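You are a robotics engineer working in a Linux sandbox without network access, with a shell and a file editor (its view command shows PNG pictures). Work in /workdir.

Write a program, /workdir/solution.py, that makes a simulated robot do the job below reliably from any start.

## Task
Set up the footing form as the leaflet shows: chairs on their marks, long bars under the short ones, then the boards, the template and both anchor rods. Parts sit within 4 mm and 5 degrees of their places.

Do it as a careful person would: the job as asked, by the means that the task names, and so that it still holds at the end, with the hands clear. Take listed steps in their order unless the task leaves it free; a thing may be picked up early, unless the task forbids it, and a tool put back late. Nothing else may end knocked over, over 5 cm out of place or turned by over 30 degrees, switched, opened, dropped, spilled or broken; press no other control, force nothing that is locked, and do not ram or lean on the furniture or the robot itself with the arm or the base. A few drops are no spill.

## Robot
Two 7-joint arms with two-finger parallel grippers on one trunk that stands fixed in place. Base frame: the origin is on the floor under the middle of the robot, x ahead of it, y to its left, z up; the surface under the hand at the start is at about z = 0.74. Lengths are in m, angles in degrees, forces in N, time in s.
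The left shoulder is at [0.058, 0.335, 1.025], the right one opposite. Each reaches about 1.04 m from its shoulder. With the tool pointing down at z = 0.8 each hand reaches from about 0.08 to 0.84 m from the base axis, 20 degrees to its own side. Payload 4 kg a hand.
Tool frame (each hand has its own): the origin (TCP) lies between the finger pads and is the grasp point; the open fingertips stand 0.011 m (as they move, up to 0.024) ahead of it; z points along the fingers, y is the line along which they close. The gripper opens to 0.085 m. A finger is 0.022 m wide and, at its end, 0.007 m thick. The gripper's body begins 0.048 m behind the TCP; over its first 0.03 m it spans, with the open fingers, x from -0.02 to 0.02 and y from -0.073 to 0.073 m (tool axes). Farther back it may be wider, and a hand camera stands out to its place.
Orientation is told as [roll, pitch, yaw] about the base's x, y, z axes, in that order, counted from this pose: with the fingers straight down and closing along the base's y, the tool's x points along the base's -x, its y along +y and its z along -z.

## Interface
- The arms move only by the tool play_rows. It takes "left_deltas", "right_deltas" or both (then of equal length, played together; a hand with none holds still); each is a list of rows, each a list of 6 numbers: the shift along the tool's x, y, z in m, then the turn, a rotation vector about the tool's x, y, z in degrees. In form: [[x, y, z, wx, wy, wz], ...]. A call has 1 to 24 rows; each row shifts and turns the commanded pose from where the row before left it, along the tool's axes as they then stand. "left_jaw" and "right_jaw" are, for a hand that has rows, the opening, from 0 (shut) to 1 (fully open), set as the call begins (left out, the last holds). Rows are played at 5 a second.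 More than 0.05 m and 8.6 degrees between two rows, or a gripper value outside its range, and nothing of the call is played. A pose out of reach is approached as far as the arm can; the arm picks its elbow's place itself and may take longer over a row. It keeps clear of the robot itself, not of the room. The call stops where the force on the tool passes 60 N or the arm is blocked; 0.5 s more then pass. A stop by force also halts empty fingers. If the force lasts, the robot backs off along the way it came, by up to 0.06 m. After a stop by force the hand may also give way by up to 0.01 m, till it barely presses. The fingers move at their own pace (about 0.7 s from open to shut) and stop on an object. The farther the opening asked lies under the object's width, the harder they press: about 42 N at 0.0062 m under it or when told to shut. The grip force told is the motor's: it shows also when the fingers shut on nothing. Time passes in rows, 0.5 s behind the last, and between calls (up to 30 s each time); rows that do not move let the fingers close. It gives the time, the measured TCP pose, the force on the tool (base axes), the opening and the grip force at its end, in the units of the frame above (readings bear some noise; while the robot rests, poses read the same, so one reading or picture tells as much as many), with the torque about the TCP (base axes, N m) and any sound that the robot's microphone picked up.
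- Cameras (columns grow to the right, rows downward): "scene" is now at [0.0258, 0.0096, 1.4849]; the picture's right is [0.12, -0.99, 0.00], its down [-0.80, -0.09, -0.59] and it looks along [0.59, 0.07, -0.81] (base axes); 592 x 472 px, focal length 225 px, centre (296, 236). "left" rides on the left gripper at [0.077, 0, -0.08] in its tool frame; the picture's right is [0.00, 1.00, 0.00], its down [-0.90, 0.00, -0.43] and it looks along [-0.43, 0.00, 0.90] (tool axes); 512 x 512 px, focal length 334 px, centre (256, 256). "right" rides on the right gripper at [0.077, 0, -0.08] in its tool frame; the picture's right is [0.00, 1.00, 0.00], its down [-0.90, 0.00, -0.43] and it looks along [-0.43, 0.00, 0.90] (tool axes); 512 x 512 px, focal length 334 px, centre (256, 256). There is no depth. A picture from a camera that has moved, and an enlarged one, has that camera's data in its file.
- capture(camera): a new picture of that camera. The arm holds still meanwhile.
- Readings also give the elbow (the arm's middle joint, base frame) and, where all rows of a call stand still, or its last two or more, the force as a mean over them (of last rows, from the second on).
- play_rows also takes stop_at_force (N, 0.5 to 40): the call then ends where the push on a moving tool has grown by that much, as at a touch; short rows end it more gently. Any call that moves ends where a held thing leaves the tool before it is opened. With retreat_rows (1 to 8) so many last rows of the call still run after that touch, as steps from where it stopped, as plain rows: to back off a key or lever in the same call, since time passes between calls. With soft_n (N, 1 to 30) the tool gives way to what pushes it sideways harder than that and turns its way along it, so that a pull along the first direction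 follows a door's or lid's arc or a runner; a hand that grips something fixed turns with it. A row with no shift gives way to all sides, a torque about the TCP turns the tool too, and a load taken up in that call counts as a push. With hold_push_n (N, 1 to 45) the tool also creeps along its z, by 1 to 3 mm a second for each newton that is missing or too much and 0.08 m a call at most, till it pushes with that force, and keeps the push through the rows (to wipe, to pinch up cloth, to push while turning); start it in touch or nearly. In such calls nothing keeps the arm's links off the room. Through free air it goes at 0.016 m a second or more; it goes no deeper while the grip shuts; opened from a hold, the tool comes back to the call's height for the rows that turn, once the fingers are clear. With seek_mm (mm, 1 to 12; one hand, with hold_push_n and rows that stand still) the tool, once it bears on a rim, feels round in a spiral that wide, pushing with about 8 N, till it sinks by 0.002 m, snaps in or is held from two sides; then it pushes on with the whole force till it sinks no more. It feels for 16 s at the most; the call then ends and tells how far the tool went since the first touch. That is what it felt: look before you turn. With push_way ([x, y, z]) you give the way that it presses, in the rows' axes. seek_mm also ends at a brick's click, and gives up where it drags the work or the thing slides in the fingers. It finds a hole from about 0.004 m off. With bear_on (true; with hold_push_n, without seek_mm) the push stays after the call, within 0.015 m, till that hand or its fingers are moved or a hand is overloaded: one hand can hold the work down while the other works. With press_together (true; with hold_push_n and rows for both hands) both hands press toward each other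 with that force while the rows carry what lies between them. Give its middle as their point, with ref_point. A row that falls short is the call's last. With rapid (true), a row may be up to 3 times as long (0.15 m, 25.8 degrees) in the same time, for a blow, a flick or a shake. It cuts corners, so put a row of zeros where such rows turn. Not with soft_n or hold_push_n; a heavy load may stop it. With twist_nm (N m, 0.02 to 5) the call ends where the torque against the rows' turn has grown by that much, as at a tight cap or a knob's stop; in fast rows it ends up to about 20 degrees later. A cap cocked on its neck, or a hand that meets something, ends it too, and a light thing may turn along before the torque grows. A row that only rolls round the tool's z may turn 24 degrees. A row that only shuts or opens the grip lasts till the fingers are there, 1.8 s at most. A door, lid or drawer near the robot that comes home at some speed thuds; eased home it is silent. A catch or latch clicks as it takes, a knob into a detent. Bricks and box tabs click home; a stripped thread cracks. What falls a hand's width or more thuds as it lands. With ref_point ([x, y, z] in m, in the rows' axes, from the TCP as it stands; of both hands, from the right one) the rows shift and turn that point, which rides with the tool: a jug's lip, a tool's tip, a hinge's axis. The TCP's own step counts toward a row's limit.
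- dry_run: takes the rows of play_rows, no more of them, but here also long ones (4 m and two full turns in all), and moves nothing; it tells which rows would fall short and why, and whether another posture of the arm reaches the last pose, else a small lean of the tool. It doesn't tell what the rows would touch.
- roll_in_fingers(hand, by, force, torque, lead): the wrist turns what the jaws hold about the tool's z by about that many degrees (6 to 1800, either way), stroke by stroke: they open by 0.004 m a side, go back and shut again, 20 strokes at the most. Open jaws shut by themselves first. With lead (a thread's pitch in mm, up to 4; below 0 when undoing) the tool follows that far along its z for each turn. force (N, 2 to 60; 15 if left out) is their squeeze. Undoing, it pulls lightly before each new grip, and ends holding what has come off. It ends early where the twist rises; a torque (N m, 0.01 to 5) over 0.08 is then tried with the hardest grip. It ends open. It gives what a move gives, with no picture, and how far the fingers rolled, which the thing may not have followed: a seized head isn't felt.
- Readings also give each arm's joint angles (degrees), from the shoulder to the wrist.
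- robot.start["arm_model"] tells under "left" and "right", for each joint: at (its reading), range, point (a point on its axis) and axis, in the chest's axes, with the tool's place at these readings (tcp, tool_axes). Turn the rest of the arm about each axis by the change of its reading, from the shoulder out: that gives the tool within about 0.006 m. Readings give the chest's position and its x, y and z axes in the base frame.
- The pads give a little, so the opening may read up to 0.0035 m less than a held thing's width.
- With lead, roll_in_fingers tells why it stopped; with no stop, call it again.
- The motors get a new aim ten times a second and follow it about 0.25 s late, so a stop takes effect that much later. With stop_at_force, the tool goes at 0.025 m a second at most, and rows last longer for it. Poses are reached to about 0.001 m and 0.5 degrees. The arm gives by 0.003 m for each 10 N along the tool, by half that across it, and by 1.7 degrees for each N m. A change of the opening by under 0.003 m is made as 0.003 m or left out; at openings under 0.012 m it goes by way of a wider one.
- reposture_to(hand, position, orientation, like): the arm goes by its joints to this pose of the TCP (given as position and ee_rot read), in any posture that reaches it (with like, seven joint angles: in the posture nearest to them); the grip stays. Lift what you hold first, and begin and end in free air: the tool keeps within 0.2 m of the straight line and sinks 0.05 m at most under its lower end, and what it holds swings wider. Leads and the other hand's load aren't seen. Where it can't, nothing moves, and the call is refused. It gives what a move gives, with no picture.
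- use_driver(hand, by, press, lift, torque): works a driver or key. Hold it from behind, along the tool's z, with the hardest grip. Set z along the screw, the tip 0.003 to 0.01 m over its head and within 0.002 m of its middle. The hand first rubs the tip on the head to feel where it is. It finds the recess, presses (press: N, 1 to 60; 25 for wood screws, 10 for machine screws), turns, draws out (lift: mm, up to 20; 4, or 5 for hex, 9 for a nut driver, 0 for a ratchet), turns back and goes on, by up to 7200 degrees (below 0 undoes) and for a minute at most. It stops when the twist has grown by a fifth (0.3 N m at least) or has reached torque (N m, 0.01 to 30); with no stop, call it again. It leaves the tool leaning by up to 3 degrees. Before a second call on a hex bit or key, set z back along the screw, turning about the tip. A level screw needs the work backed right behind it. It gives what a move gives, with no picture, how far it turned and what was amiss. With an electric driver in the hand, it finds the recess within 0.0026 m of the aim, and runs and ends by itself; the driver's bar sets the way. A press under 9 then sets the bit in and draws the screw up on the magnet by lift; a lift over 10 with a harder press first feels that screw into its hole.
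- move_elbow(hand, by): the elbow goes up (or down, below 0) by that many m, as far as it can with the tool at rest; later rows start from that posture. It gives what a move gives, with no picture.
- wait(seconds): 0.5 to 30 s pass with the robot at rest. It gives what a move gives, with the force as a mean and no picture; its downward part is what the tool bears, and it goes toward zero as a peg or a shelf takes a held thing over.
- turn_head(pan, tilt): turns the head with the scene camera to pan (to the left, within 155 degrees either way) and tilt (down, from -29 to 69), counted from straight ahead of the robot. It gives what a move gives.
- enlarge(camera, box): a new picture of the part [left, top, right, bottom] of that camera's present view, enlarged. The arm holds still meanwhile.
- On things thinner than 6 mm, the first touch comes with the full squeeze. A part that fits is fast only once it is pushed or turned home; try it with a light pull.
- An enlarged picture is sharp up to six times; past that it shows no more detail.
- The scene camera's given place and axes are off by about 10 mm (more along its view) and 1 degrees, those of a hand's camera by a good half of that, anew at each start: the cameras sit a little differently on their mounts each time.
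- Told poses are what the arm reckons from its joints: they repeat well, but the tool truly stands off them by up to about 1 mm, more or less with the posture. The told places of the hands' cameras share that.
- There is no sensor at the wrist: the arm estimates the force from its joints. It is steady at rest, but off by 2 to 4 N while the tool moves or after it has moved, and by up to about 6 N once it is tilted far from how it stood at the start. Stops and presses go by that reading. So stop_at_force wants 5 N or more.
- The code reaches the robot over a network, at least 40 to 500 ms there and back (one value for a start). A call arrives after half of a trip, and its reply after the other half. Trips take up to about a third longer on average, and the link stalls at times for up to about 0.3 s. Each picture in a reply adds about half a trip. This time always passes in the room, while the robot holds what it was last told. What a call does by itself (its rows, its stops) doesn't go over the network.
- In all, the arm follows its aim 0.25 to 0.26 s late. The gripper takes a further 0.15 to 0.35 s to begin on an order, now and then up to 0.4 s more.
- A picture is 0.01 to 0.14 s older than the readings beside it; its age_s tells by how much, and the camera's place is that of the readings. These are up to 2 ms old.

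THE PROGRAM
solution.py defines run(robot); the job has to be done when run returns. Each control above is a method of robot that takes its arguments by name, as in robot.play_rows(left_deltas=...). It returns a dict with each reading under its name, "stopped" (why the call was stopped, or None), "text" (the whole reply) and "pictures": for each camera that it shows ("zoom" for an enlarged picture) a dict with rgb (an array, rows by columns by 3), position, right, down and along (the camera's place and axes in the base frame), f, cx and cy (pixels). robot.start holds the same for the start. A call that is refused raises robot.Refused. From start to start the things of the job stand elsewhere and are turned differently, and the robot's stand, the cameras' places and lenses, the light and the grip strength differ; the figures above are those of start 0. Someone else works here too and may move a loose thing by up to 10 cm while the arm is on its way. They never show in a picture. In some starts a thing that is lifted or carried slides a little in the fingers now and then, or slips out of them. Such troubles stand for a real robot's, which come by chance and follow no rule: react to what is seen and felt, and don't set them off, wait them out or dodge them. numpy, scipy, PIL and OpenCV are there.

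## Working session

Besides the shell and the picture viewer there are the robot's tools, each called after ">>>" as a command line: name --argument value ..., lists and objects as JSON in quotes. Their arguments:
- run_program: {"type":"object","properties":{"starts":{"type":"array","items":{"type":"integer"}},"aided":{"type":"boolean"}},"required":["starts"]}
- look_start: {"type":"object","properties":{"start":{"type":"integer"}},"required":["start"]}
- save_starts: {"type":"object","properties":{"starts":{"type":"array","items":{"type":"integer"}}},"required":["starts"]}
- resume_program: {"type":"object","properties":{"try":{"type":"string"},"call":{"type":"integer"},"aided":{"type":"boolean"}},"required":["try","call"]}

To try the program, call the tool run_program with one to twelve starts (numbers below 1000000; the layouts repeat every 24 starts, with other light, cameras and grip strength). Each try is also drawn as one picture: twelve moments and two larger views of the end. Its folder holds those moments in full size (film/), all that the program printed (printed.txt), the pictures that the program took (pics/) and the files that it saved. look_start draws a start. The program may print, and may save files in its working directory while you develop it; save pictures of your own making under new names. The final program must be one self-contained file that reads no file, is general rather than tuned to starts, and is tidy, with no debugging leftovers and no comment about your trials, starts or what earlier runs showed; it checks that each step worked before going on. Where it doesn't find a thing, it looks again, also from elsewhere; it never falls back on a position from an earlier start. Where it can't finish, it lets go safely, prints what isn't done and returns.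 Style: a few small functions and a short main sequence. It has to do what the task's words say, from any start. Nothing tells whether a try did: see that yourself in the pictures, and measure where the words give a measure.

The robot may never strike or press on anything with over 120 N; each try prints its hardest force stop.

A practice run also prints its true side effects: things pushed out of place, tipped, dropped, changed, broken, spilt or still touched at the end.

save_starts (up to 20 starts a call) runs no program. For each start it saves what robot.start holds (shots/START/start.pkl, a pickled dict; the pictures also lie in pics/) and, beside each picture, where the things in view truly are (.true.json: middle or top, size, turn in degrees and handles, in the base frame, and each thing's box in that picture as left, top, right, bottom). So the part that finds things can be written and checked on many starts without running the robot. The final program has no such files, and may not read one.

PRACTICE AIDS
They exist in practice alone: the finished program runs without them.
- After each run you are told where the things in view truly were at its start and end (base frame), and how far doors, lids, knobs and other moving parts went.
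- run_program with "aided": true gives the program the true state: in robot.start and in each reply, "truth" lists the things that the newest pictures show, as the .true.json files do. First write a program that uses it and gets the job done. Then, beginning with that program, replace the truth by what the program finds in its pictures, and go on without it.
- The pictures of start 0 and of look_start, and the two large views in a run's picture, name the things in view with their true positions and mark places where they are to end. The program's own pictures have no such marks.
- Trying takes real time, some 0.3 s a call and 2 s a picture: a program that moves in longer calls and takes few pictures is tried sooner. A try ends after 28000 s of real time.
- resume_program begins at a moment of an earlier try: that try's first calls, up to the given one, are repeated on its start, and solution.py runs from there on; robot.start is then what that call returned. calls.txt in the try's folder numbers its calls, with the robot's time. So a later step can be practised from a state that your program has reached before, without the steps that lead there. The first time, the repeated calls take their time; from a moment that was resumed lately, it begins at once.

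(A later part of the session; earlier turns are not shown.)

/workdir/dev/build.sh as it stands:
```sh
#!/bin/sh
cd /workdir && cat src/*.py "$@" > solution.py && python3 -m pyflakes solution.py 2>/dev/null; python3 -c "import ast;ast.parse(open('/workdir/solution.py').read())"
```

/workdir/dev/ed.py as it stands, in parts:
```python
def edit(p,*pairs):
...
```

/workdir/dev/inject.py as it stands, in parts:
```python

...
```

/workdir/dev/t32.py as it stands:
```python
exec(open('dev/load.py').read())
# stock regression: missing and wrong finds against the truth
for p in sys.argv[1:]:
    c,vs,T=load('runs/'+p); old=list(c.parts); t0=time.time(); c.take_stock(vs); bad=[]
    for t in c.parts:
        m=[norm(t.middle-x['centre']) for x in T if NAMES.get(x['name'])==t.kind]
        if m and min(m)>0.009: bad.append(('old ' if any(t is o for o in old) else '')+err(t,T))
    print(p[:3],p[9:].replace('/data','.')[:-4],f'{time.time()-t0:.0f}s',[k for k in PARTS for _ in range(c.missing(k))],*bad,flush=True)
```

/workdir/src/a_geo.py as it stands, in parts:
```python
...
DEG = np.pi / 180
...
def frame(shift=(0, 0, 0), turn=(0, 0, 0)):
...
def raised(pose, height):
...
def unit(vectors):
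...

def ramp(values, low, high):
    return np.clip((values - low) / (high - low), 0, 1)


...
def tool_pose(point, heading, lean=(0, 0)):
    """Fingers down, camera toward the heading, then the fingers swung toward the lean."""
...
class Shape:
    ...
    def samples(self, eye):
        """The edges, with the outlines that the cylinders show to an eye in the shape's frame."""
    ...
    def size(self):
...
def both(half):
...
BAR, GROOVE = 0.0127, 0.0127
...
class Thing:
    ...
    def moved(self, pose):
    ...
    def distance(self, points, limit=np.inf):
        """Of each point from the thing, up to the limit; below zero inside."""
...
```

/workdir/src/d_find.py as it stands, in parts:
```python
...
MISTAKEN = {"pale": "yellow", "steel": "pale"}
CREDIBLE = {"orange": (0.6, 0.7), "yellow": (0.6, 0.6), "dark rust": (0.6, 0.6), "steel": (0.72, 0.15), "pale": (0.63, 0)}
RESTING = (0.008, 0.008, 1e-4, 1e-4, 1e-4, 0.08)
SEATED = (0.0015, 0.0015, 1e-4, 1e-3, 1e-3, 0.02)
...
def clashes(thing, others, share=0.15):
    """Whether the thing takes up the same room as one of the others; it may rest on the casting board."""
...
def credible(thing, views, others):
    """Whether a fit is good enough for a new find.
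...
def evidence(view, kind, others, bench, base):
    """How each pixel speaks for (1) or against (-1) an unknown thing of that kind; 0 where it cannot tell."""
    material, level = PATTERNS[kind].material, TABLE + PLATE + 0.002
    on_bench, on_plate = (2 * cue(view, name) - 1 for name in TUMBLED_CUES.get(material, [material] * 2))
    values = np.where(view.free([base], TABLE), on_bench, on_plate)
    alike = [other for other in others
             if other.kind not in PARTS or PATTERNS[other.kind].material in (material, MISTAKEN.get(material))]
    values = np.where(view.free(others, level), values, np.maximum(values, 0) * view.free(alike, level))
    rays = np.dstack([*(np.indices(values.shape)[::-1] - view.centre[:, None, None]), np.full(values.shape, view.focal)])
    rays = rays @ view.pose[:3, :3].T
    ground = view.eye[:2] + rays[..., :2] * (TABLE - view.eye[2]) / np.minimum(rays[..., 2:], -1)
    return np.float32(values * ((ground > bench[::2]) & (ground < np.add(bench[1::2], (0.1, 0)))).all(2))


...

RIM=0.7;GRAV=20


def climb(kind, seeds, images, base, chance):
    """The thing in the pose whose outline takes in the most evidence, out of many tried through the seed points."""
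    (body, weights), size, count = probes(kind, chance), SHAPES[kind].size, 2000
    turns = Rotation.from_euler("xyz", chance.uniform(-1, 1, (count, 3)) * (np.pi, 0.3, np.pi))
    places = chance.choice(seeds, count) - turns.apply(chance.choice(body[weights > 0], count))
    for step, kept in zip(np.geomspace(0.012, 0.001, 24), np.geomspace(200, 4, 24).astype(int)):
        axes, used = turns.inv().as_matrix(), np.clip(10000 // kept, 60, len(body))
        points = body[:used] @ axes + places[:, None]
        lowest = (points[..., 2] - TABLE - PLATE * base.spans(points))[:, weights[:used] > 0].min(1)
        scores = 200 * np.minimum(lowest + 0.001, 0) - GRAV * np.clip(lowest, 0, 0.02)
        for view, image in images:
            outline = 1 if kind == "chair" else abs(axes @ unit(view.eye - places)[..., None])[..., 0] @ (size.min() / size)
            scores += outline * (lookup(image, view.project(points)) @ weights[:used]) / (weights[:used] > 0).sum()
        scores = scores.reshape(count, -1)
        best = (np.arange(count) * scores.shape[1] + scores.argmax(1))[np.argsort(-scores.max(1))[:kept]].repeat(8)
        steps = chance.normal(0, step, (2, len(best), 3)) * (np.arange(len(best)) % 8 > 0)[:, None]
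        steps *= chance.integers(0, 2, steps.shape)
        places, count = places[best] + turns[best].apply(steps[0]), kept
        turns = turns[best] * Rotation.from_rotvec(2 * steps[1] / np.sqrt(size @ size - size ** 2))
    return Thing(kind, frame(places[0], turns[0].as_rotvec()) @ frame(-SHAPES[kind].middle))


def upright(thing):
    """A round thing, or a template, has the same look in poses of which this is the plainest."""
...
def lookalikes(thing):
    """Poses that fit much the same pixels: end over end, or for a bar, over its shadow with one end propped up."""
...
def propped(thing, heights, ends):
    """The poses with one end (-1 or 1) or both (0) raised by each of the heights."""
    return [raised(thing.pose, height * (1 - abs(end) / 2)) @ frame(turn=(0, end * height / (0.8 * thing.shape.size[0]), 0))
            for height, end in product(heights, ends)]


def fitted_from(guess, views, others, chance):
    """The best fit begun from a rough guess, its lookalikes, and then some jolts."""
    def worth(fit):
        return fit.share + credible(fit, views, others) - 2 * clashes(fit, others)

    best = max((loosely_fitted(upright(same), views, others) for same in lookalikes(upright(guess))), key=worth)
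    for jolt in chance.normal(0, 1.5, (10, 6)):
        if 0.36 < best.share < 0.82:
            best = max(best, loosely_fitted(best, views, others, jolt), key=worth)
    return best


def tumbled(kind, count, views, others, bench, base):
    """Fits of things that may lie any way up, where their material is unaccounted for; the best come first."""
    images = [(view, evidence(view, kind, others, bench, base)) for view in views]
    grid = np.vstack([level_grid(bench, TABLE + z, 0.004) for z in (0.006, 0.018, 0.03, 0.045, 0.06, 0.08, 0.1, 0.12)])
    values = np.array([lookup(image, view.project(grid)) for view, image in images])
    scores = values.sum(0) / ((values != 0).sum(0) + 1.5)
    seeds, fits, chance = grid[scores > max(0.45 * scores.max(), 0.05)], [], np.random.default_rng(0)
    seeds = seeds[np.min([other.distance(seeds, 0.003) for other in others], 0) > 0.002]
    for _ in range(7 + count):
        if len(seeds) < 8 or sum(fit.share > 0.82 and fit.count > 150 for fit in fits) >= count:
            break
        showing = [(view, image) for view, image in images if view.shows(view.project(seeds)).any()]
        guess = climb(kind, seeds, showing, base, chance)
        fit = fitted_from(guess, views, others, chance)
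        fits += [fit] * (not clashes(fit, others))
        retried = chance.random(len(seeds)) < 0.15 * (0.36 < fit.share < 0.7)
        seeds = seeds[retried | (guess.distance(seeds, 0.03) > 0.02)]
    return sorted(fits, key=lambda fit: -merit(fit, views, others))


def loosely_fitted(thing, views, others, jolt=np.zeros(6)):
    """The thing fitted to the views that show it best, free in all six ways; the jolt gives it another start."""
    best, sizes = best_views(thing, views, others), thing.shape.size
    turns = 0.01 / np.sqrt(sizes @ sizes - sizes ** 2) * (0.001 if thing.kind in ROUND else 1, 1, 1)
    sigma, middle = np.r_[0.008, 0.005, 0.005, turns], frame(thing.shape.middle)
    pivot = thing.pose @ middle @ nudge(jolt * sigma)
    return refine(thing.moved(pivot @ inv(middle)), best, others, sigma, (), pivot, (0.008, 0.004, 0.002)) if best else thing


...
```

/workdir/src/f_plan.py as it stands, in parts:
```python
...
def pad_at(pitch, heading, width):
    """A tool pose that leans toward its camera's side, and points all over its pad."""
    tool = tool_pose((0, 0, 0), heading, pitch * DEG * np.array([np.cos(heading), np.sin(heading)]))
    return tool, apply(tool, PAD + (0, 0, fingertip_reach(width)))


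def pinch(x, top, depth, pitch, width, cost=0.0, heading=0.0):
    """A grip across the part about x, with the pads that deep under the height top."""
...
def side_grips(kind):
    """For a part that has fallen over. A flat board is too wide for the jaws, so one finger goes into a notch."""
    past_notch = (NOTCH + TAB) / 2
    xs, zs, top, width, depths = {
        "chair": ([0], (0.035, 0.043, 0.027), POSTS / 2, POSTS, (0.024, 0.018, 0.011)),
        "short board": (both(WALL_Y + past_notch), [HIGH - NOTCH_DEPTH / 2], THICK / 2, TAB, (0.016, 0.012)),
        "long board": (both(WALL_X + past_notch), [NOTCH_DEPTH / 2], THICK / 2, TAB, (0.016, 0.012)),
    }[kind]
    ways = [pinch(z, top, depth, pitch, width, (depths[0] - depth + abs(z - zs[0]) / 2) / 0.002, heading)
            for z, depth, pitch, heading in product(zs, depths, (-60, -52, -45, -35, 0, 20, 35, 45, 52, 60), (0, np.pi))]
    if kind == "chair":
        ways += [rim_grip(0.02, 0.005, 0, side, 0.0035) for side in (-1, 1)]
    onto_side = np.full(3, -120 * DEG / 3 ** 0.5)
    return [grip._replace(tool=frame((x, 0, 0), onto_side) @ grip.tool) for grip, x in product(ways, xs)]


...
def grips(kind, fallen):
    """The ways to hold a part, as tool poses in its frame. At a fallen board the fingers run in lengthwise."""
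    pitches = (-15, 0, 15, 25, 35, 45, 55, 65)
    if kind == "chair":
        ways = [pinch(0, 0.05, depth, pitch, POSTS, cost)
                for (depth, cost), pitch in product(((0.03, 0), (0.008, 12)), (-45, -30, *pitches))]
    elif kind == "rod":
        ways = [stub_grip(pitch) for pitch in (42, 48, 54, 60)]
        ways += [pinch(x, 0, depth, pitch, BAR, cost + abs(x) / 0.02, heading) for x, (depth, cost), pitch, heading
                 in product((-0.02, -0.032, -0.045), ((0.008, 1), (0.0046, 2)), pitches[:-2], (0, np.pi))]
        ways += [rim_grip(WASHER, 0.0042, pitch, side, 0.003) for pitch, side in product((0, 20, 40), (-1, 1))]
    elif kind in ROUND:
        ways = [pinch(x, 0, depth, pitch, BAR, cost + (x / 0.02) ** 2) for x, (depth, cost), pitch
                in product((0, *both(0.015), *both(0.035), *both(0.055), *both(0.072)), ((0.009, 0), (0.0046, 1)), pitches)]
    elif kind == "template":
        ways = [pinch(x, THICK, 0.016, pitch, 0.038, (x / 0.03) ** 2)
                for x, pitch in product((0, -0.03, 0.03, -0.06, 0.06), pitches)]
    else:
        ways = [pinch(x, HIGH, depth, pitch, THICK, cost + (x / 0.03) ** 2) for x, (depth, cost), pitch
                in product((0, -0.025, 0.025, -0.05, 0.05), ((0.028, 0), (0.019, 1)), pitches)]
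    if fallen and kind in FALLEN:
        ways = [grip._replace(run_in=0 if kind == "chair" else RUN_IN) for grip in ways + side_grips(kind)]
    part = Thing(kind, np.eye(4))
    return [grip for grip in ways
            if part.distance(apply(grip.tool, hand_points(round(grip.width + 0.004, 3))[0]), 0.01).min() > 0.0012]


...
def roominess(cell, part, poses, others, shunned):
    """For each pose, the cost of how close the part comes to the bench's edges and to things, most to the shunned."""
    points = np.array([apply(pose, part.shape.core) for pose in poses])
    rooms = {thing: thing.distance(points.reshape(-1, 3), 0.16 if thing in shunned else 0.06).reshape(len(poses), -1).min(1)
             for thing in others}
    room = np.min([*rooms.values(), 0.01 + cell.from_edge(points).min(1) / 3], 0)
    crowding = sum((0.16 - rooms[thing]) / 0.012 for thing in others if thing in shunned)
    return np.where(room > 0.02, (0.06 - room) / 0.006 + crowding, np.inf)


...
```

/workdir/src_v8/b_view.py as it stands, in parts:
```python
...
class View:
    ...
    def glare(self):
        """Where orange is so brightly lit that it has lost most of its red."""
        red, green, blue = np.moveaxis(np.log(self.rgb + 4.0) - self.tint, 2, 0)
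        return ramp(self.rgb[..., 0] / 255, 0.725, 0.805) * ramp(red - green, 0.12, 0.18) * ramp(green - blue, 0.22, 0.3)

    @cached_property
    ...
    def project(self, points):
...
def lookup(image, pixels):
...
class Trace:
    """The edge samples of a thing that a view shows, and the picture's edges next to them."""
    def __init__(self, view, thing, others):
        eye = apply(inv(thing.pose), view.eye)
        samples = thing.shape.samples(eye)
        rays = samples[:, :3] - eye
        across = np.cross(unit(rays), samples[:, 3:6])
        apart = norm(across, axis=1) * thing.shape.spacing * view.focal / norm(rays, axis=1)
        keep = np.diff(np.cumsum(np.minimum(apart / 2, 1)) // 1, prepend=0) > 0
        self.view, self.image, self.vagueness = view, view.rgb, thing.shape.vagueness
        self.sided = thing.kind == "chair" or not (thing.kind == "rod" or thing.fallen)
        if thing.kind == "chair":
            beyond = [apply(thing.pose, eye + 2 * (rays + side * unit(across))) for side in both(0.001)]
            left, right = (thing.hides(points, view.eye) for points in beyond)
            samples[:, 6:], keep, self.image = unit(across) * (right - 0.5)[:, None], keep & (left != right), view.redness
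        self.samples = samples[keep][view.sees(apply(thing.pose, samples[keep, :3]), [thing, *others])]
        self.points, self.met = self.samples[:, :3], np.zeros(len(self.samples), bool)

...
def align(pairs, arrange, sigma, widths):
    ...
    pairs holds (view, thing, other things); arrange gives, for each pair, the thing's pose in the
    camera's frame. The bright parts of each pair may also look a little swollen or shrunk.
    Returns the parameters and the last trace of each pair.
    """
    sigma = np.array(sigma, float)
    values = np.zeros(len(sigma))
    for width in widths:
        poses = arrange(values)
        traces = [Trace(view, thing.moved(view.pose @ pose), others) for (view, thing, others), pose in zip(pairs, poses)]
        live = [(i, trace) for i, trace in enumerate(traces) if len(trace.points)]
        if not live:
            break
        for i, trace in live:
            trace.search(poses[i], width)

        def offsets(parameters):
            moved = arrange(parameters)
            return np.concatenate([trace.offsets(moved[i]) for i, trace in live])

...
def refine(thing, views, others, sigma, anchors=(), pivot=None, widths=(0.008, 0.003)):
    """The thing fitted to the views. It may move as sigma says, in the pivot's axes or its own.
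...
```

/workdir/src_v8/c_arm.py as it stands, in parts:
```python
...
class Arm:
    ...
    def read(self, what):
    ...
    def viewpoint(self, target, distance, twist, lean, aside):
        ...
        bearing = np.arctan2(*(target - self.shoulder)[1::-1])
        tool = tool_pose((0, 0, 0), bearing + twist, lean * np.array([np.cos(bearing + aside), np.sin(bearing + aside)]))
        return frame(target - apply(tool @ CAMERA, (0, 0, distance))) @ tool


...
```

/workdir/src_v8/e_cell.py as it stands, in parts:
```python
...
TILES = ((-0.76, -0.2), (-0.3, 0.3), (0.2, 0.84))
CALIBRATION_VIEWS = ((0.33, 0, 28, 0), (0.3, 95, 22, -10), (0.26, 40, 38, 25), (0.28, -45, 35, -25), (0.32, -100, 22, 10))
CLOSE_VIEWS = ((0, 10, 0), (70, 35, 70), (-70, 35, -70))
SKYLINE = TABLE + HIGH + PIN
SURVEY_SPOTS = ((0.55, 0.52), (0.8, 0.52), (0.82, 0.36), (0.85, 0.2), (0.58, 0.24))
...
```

```bash
cd /workdir; cat > /tmp/e.py <<'EOF'
exec(open('dev/ed.py').read())
edit('src/d_find.py',
('RIM=0.7;GRAV=20\n\n\n',''),('-RIM','-0.7'),('GRAV *','20 *'),
(('def fitted_from(','def tumbled('),'''def fitted_from(guess, views, others, chance):
    """The best fit begun from a rough guess and its lookalikes; a middling one is jolted and tried again."""
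    def worth(fit):
        return fit.share + credible(fit, views, others) - 2 * clashes(fit, others)

    best = max((loosely_fitted(upright(same), views, others) for same in lookalikes(upright(guess))), key=worth)
    for turn, jolt in enumerate(chance.normal(0, 1.5, (12, 6)), 1):
        if 0.36 < best.share < 0.85:
            starts = [(best, jolt)] if turn % 4 else [(upright(same), 0) for same in lookalikes(best)[1:]]
            best = max([best, *(loosely_fitted(start, views, others, shake) for start, shake in starts)], key=worth)
    return best


'''),
('jolt=np.zeros(6)','jolt=0'),
)
EOF
python3 /tmp/e.py; dev/par.sh dev/t32.py 025_start156/data4.pkl 025_start165/data7.pkl 023_start126/data5.pkl 023_start129/data2.pkl | cut -c1-200; awk 'length>120{print FILENAME": "FNR": "length}' src/*.py
```

```text
025 156.4 199s ['chair', 'chair', 'short bar']
023 126.5 181s ['long board', 'short bar'] short board [  1.1  10.9 -14.4] dy1.2 s0.75/1222 long bar [  3.   -8.  -20.7] dy-4.3 s0.78/259 long bar [  2.1 -13.1  -2. ] dy-0.6 s0.76/369
025 165.7 136s ['chair', 'chair', 'short bar']
023 129.2 45s []
src/b_view.py: 21: 121
src/b_view.py: 82: 122
src/b_view.py: 135: 122
src/c_arm.py: 153: 121
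src/d_find.py: 166: 122
src/d_find.py: 296: 121
src/d_find.py: 326: 124
src/d_find.py: 356: 124
src/d_find.py: 399: 125
src/e_cell.py: 9: 122
src/f_plan.py: 49: 121
src/f_plan.py: 70: 124
src/f_plan.py: 207: 124
```

```bash
cd /workdir; cat > /tmp/e.py <<'EOF'
exec(open('dev/ed.py').read())
edit('src/b_view.py',
('''        return ramp(self.rgb[..., 0] / 255, 0.725, 0.805) * ramp(red - green, 0.12, 0.18) * ramp(green - blue, 0.22, 0.3)
''','''        bright = ramp(self.rgb[..., 0] / 255, 0.725, 0.805)
        return bright * ramp(red - green, 0.12, 0.18) * ramp(green - blue, 0.22, 0.3)
'''),
('''            samples[:, 6:], keep, self.image = unit(across) * (right - 0.5)[:, None], keep & (left != right), view.redness
''','''            samples[:, 6:] = unit(across) * (right - 0.5)[:, None]
            keep, self.image = keep & (left != right), view.redness
'''),
('''        traces = [Trace(view, thing.moved(view.pose @ pose), others) for (view, thing, others), pose in zip(pairs, poses)]
''','''        traces = [Trace(view, thing.moved(view.pose @ pose), others)
                  for (view, thing, others), pose in zip(pairs, poses)]
'''))
edit('src/c_arm.py',
('''        tool = tool_pose((0, 0, 0), bearing + twist, lean * np.array([np.cos(bearing + aside), np.sin(bearing + aside)]))
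''','''        tool = tool_pose((0, 0, 0), bearing + twist, lean * direction(bearing + aside))
'''))
edit('src/a_geo.py',
('def ramp(','''def direction(angle):
    return np.array([np.cos(angle), np.sin(angle)])


def ramp('''))
edit('src/d_find.py',
('''CREDIBLE = {"orange": (0.6, 0.7), "yellow": (0.6, 0.6), "dark rust": (0.6, 0.6), "steel": (0.72, 0.15), "pale": (0.63, 0)}
''','''CREDIBLE = {  # the least share of its edges that a find has to meet, and of its body that has to be of its material
    "orange": (0.6, 0.7), "yellow": (0.6, 0.6), "dark rust": (0.6, 0.6), "steel": (0.72, 0.15), "pale": (0.63, 0),
}
'''),
('''    rays = np.dstack([*(np.indices(values.shape)[::-1] - view.centre[:, None, None]), np.full(values.shape, view.focal)])
    rays = rays @ view.pose[:3, :3].T
''','''    pixels = np.indices(values.shape)[::-1] - view.centre[:, None, None]
    rays = np.dstack([*pixels, np.full(values.shape, view.focal)]) @ view.pose[:3, :3].T
'''),
('''            outline = 1 if kind == "chair" else abs(axes @ unit(view.eye - places)[..., None])[..., 0] @ (size.min() / size)
            scores += outline * (lookup(image, view.project(points)) @ weights[:used]) / (weights[:used] > 0).sum()
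''','''            facing = abs(axes @ unit(view.eye - places)[..., None])[..., 0]
            outline = 1 if kind == "chair" else facing @ (size.min() / size)
            scores += outline * (lookup(image, view.project(points)) @ weights[:used]) / (weights[:used] > 0).sum()
'''),
('''    return [raised(thing.pose, height * (1 - abs(end) / 2)) @ frame(turn=(0, end * height / (0.8 * thing.shape.size[0]), 0))
''','''    span = 0.8 * thing.shape.size[0]
    return [raised(thing.pose, height * (1 - abs(end) / 2)) @ frame(turn=(0, end * height / span, 0))
'''),
('''    return refine(thing.moved(pivot @ inv(middle)), best, others, sigma, (), pivot, (0.008, 0.004, 0.002)) if best else thing
''','''    start = thing.moved(pivot @ inv(middle))
    return refine(start, best, others, sigma, (), pivot, (0.008, 0.004, 0.002)) if best else thing
'''))
edit('src/e_cell.py',
('''CALIBRATION_VIEWS = ((0.33, 0, 28, 0), (0.3, 95, 22, -10), (0.26, 40, 38, 25), (0.28, -45, 35, -25), (0.32, -100, 22, 10))
CLOSE_VIEWS = ((0, 10, 0), (70, 35, 70), (-70, 35, -70))
''','''CALIBRATION_VIEWS = (  # distance, then twist, lean and the way of the lean in degrees
    (0.33, 0, 28, 0), (0.3, 95, 22, -10), (0.26, 40, 38, 25), (0.28, -45, 35, -25), (0.32, -100, 22, 10),
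)
CLOSE_VIEWS = ((0, 10, 0), (70, 35, 70), (-70, 35, -70))
'''))
edit('src/f_plan.py',
('pitch * DEG * np.array([np.cos(heading), np.sin(heading)])','pitch * DEG * direction(heading)'),
('''    ways = [pinch(z, top, depth, pitch, width, (depths[0] - depth + abs(z - zs[0]) / 2) / 0.002, heading)
            for z, depth, pitch, heading in product(zs, depths, (-60, -52, -45, -35, 0, 20, 35, 45, 52, 60), (0, np.pi))]
''','''    pitches = (-60, -52, -45, -35, 0, 20, 35, 45, 52, 60)
    ways = [pinch(z, top, depth, pitch, width, (depths[0] - depth + abs(z - zs[0]) / 2) / 0.002, heading)
            for z, depth, pitch, heading in product(zs, depths, pitches, (0, np.pi))]
'''),
('''        ways = [pinch(x, 0, depth, pitch, BAR, cost + (x / 0.02) ** 2) for x, (depth, cost), pitch
                in product((0, *both(0.015), *both(0.035), *both(0.055), *both(0.072)), ((0.009, 0), (0.0046, 1)), pitches)]
''','''        xs = (0, *both(0.015), *both(0.035), *both(0.055), *both(0.072))
        ways = [pinch(x, 0, depth, pitch, BAR, cost + (x / 0.02) ** 2)
                for x, (depth, cost), pitch in product(xs, ((0.009, 0), (0.0046, 1)), pitches)]
'''),
('''    rooms = {thing: thing.distance(points.reshape(-1, 3), 0.16 if thing in shunned else 0.06).reshape(len(poses), -1).min(1)
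             for thing in others}
''','''    rooms = {thing: thing.distance(points.reshape(-1, 3), limit).reshape(len(poses), -1).min(1)
             for thing in others for limit in [0.16 if thing in shunned else 0.06]}
'''))
EOF
python3 /tmp/e.py; awk 'length>120{print FILENAME": "FNR": "length}' src/*.py; dev/build.sh; dev/par.sh dev/t7.py $(seq 0 23) | grep -c "plan"; cat /tmp/pa.txt /tmp/pb.txt | grep -i "setback\|error\|g\[ *0\. *[56][0-9]" | head
```

```text
24
```

```bash
cd /workdir; cp -r src src_v9; dev/build.sh dev/common.py dev/tail.py dev/inject.py
```

```text
(no output)
```

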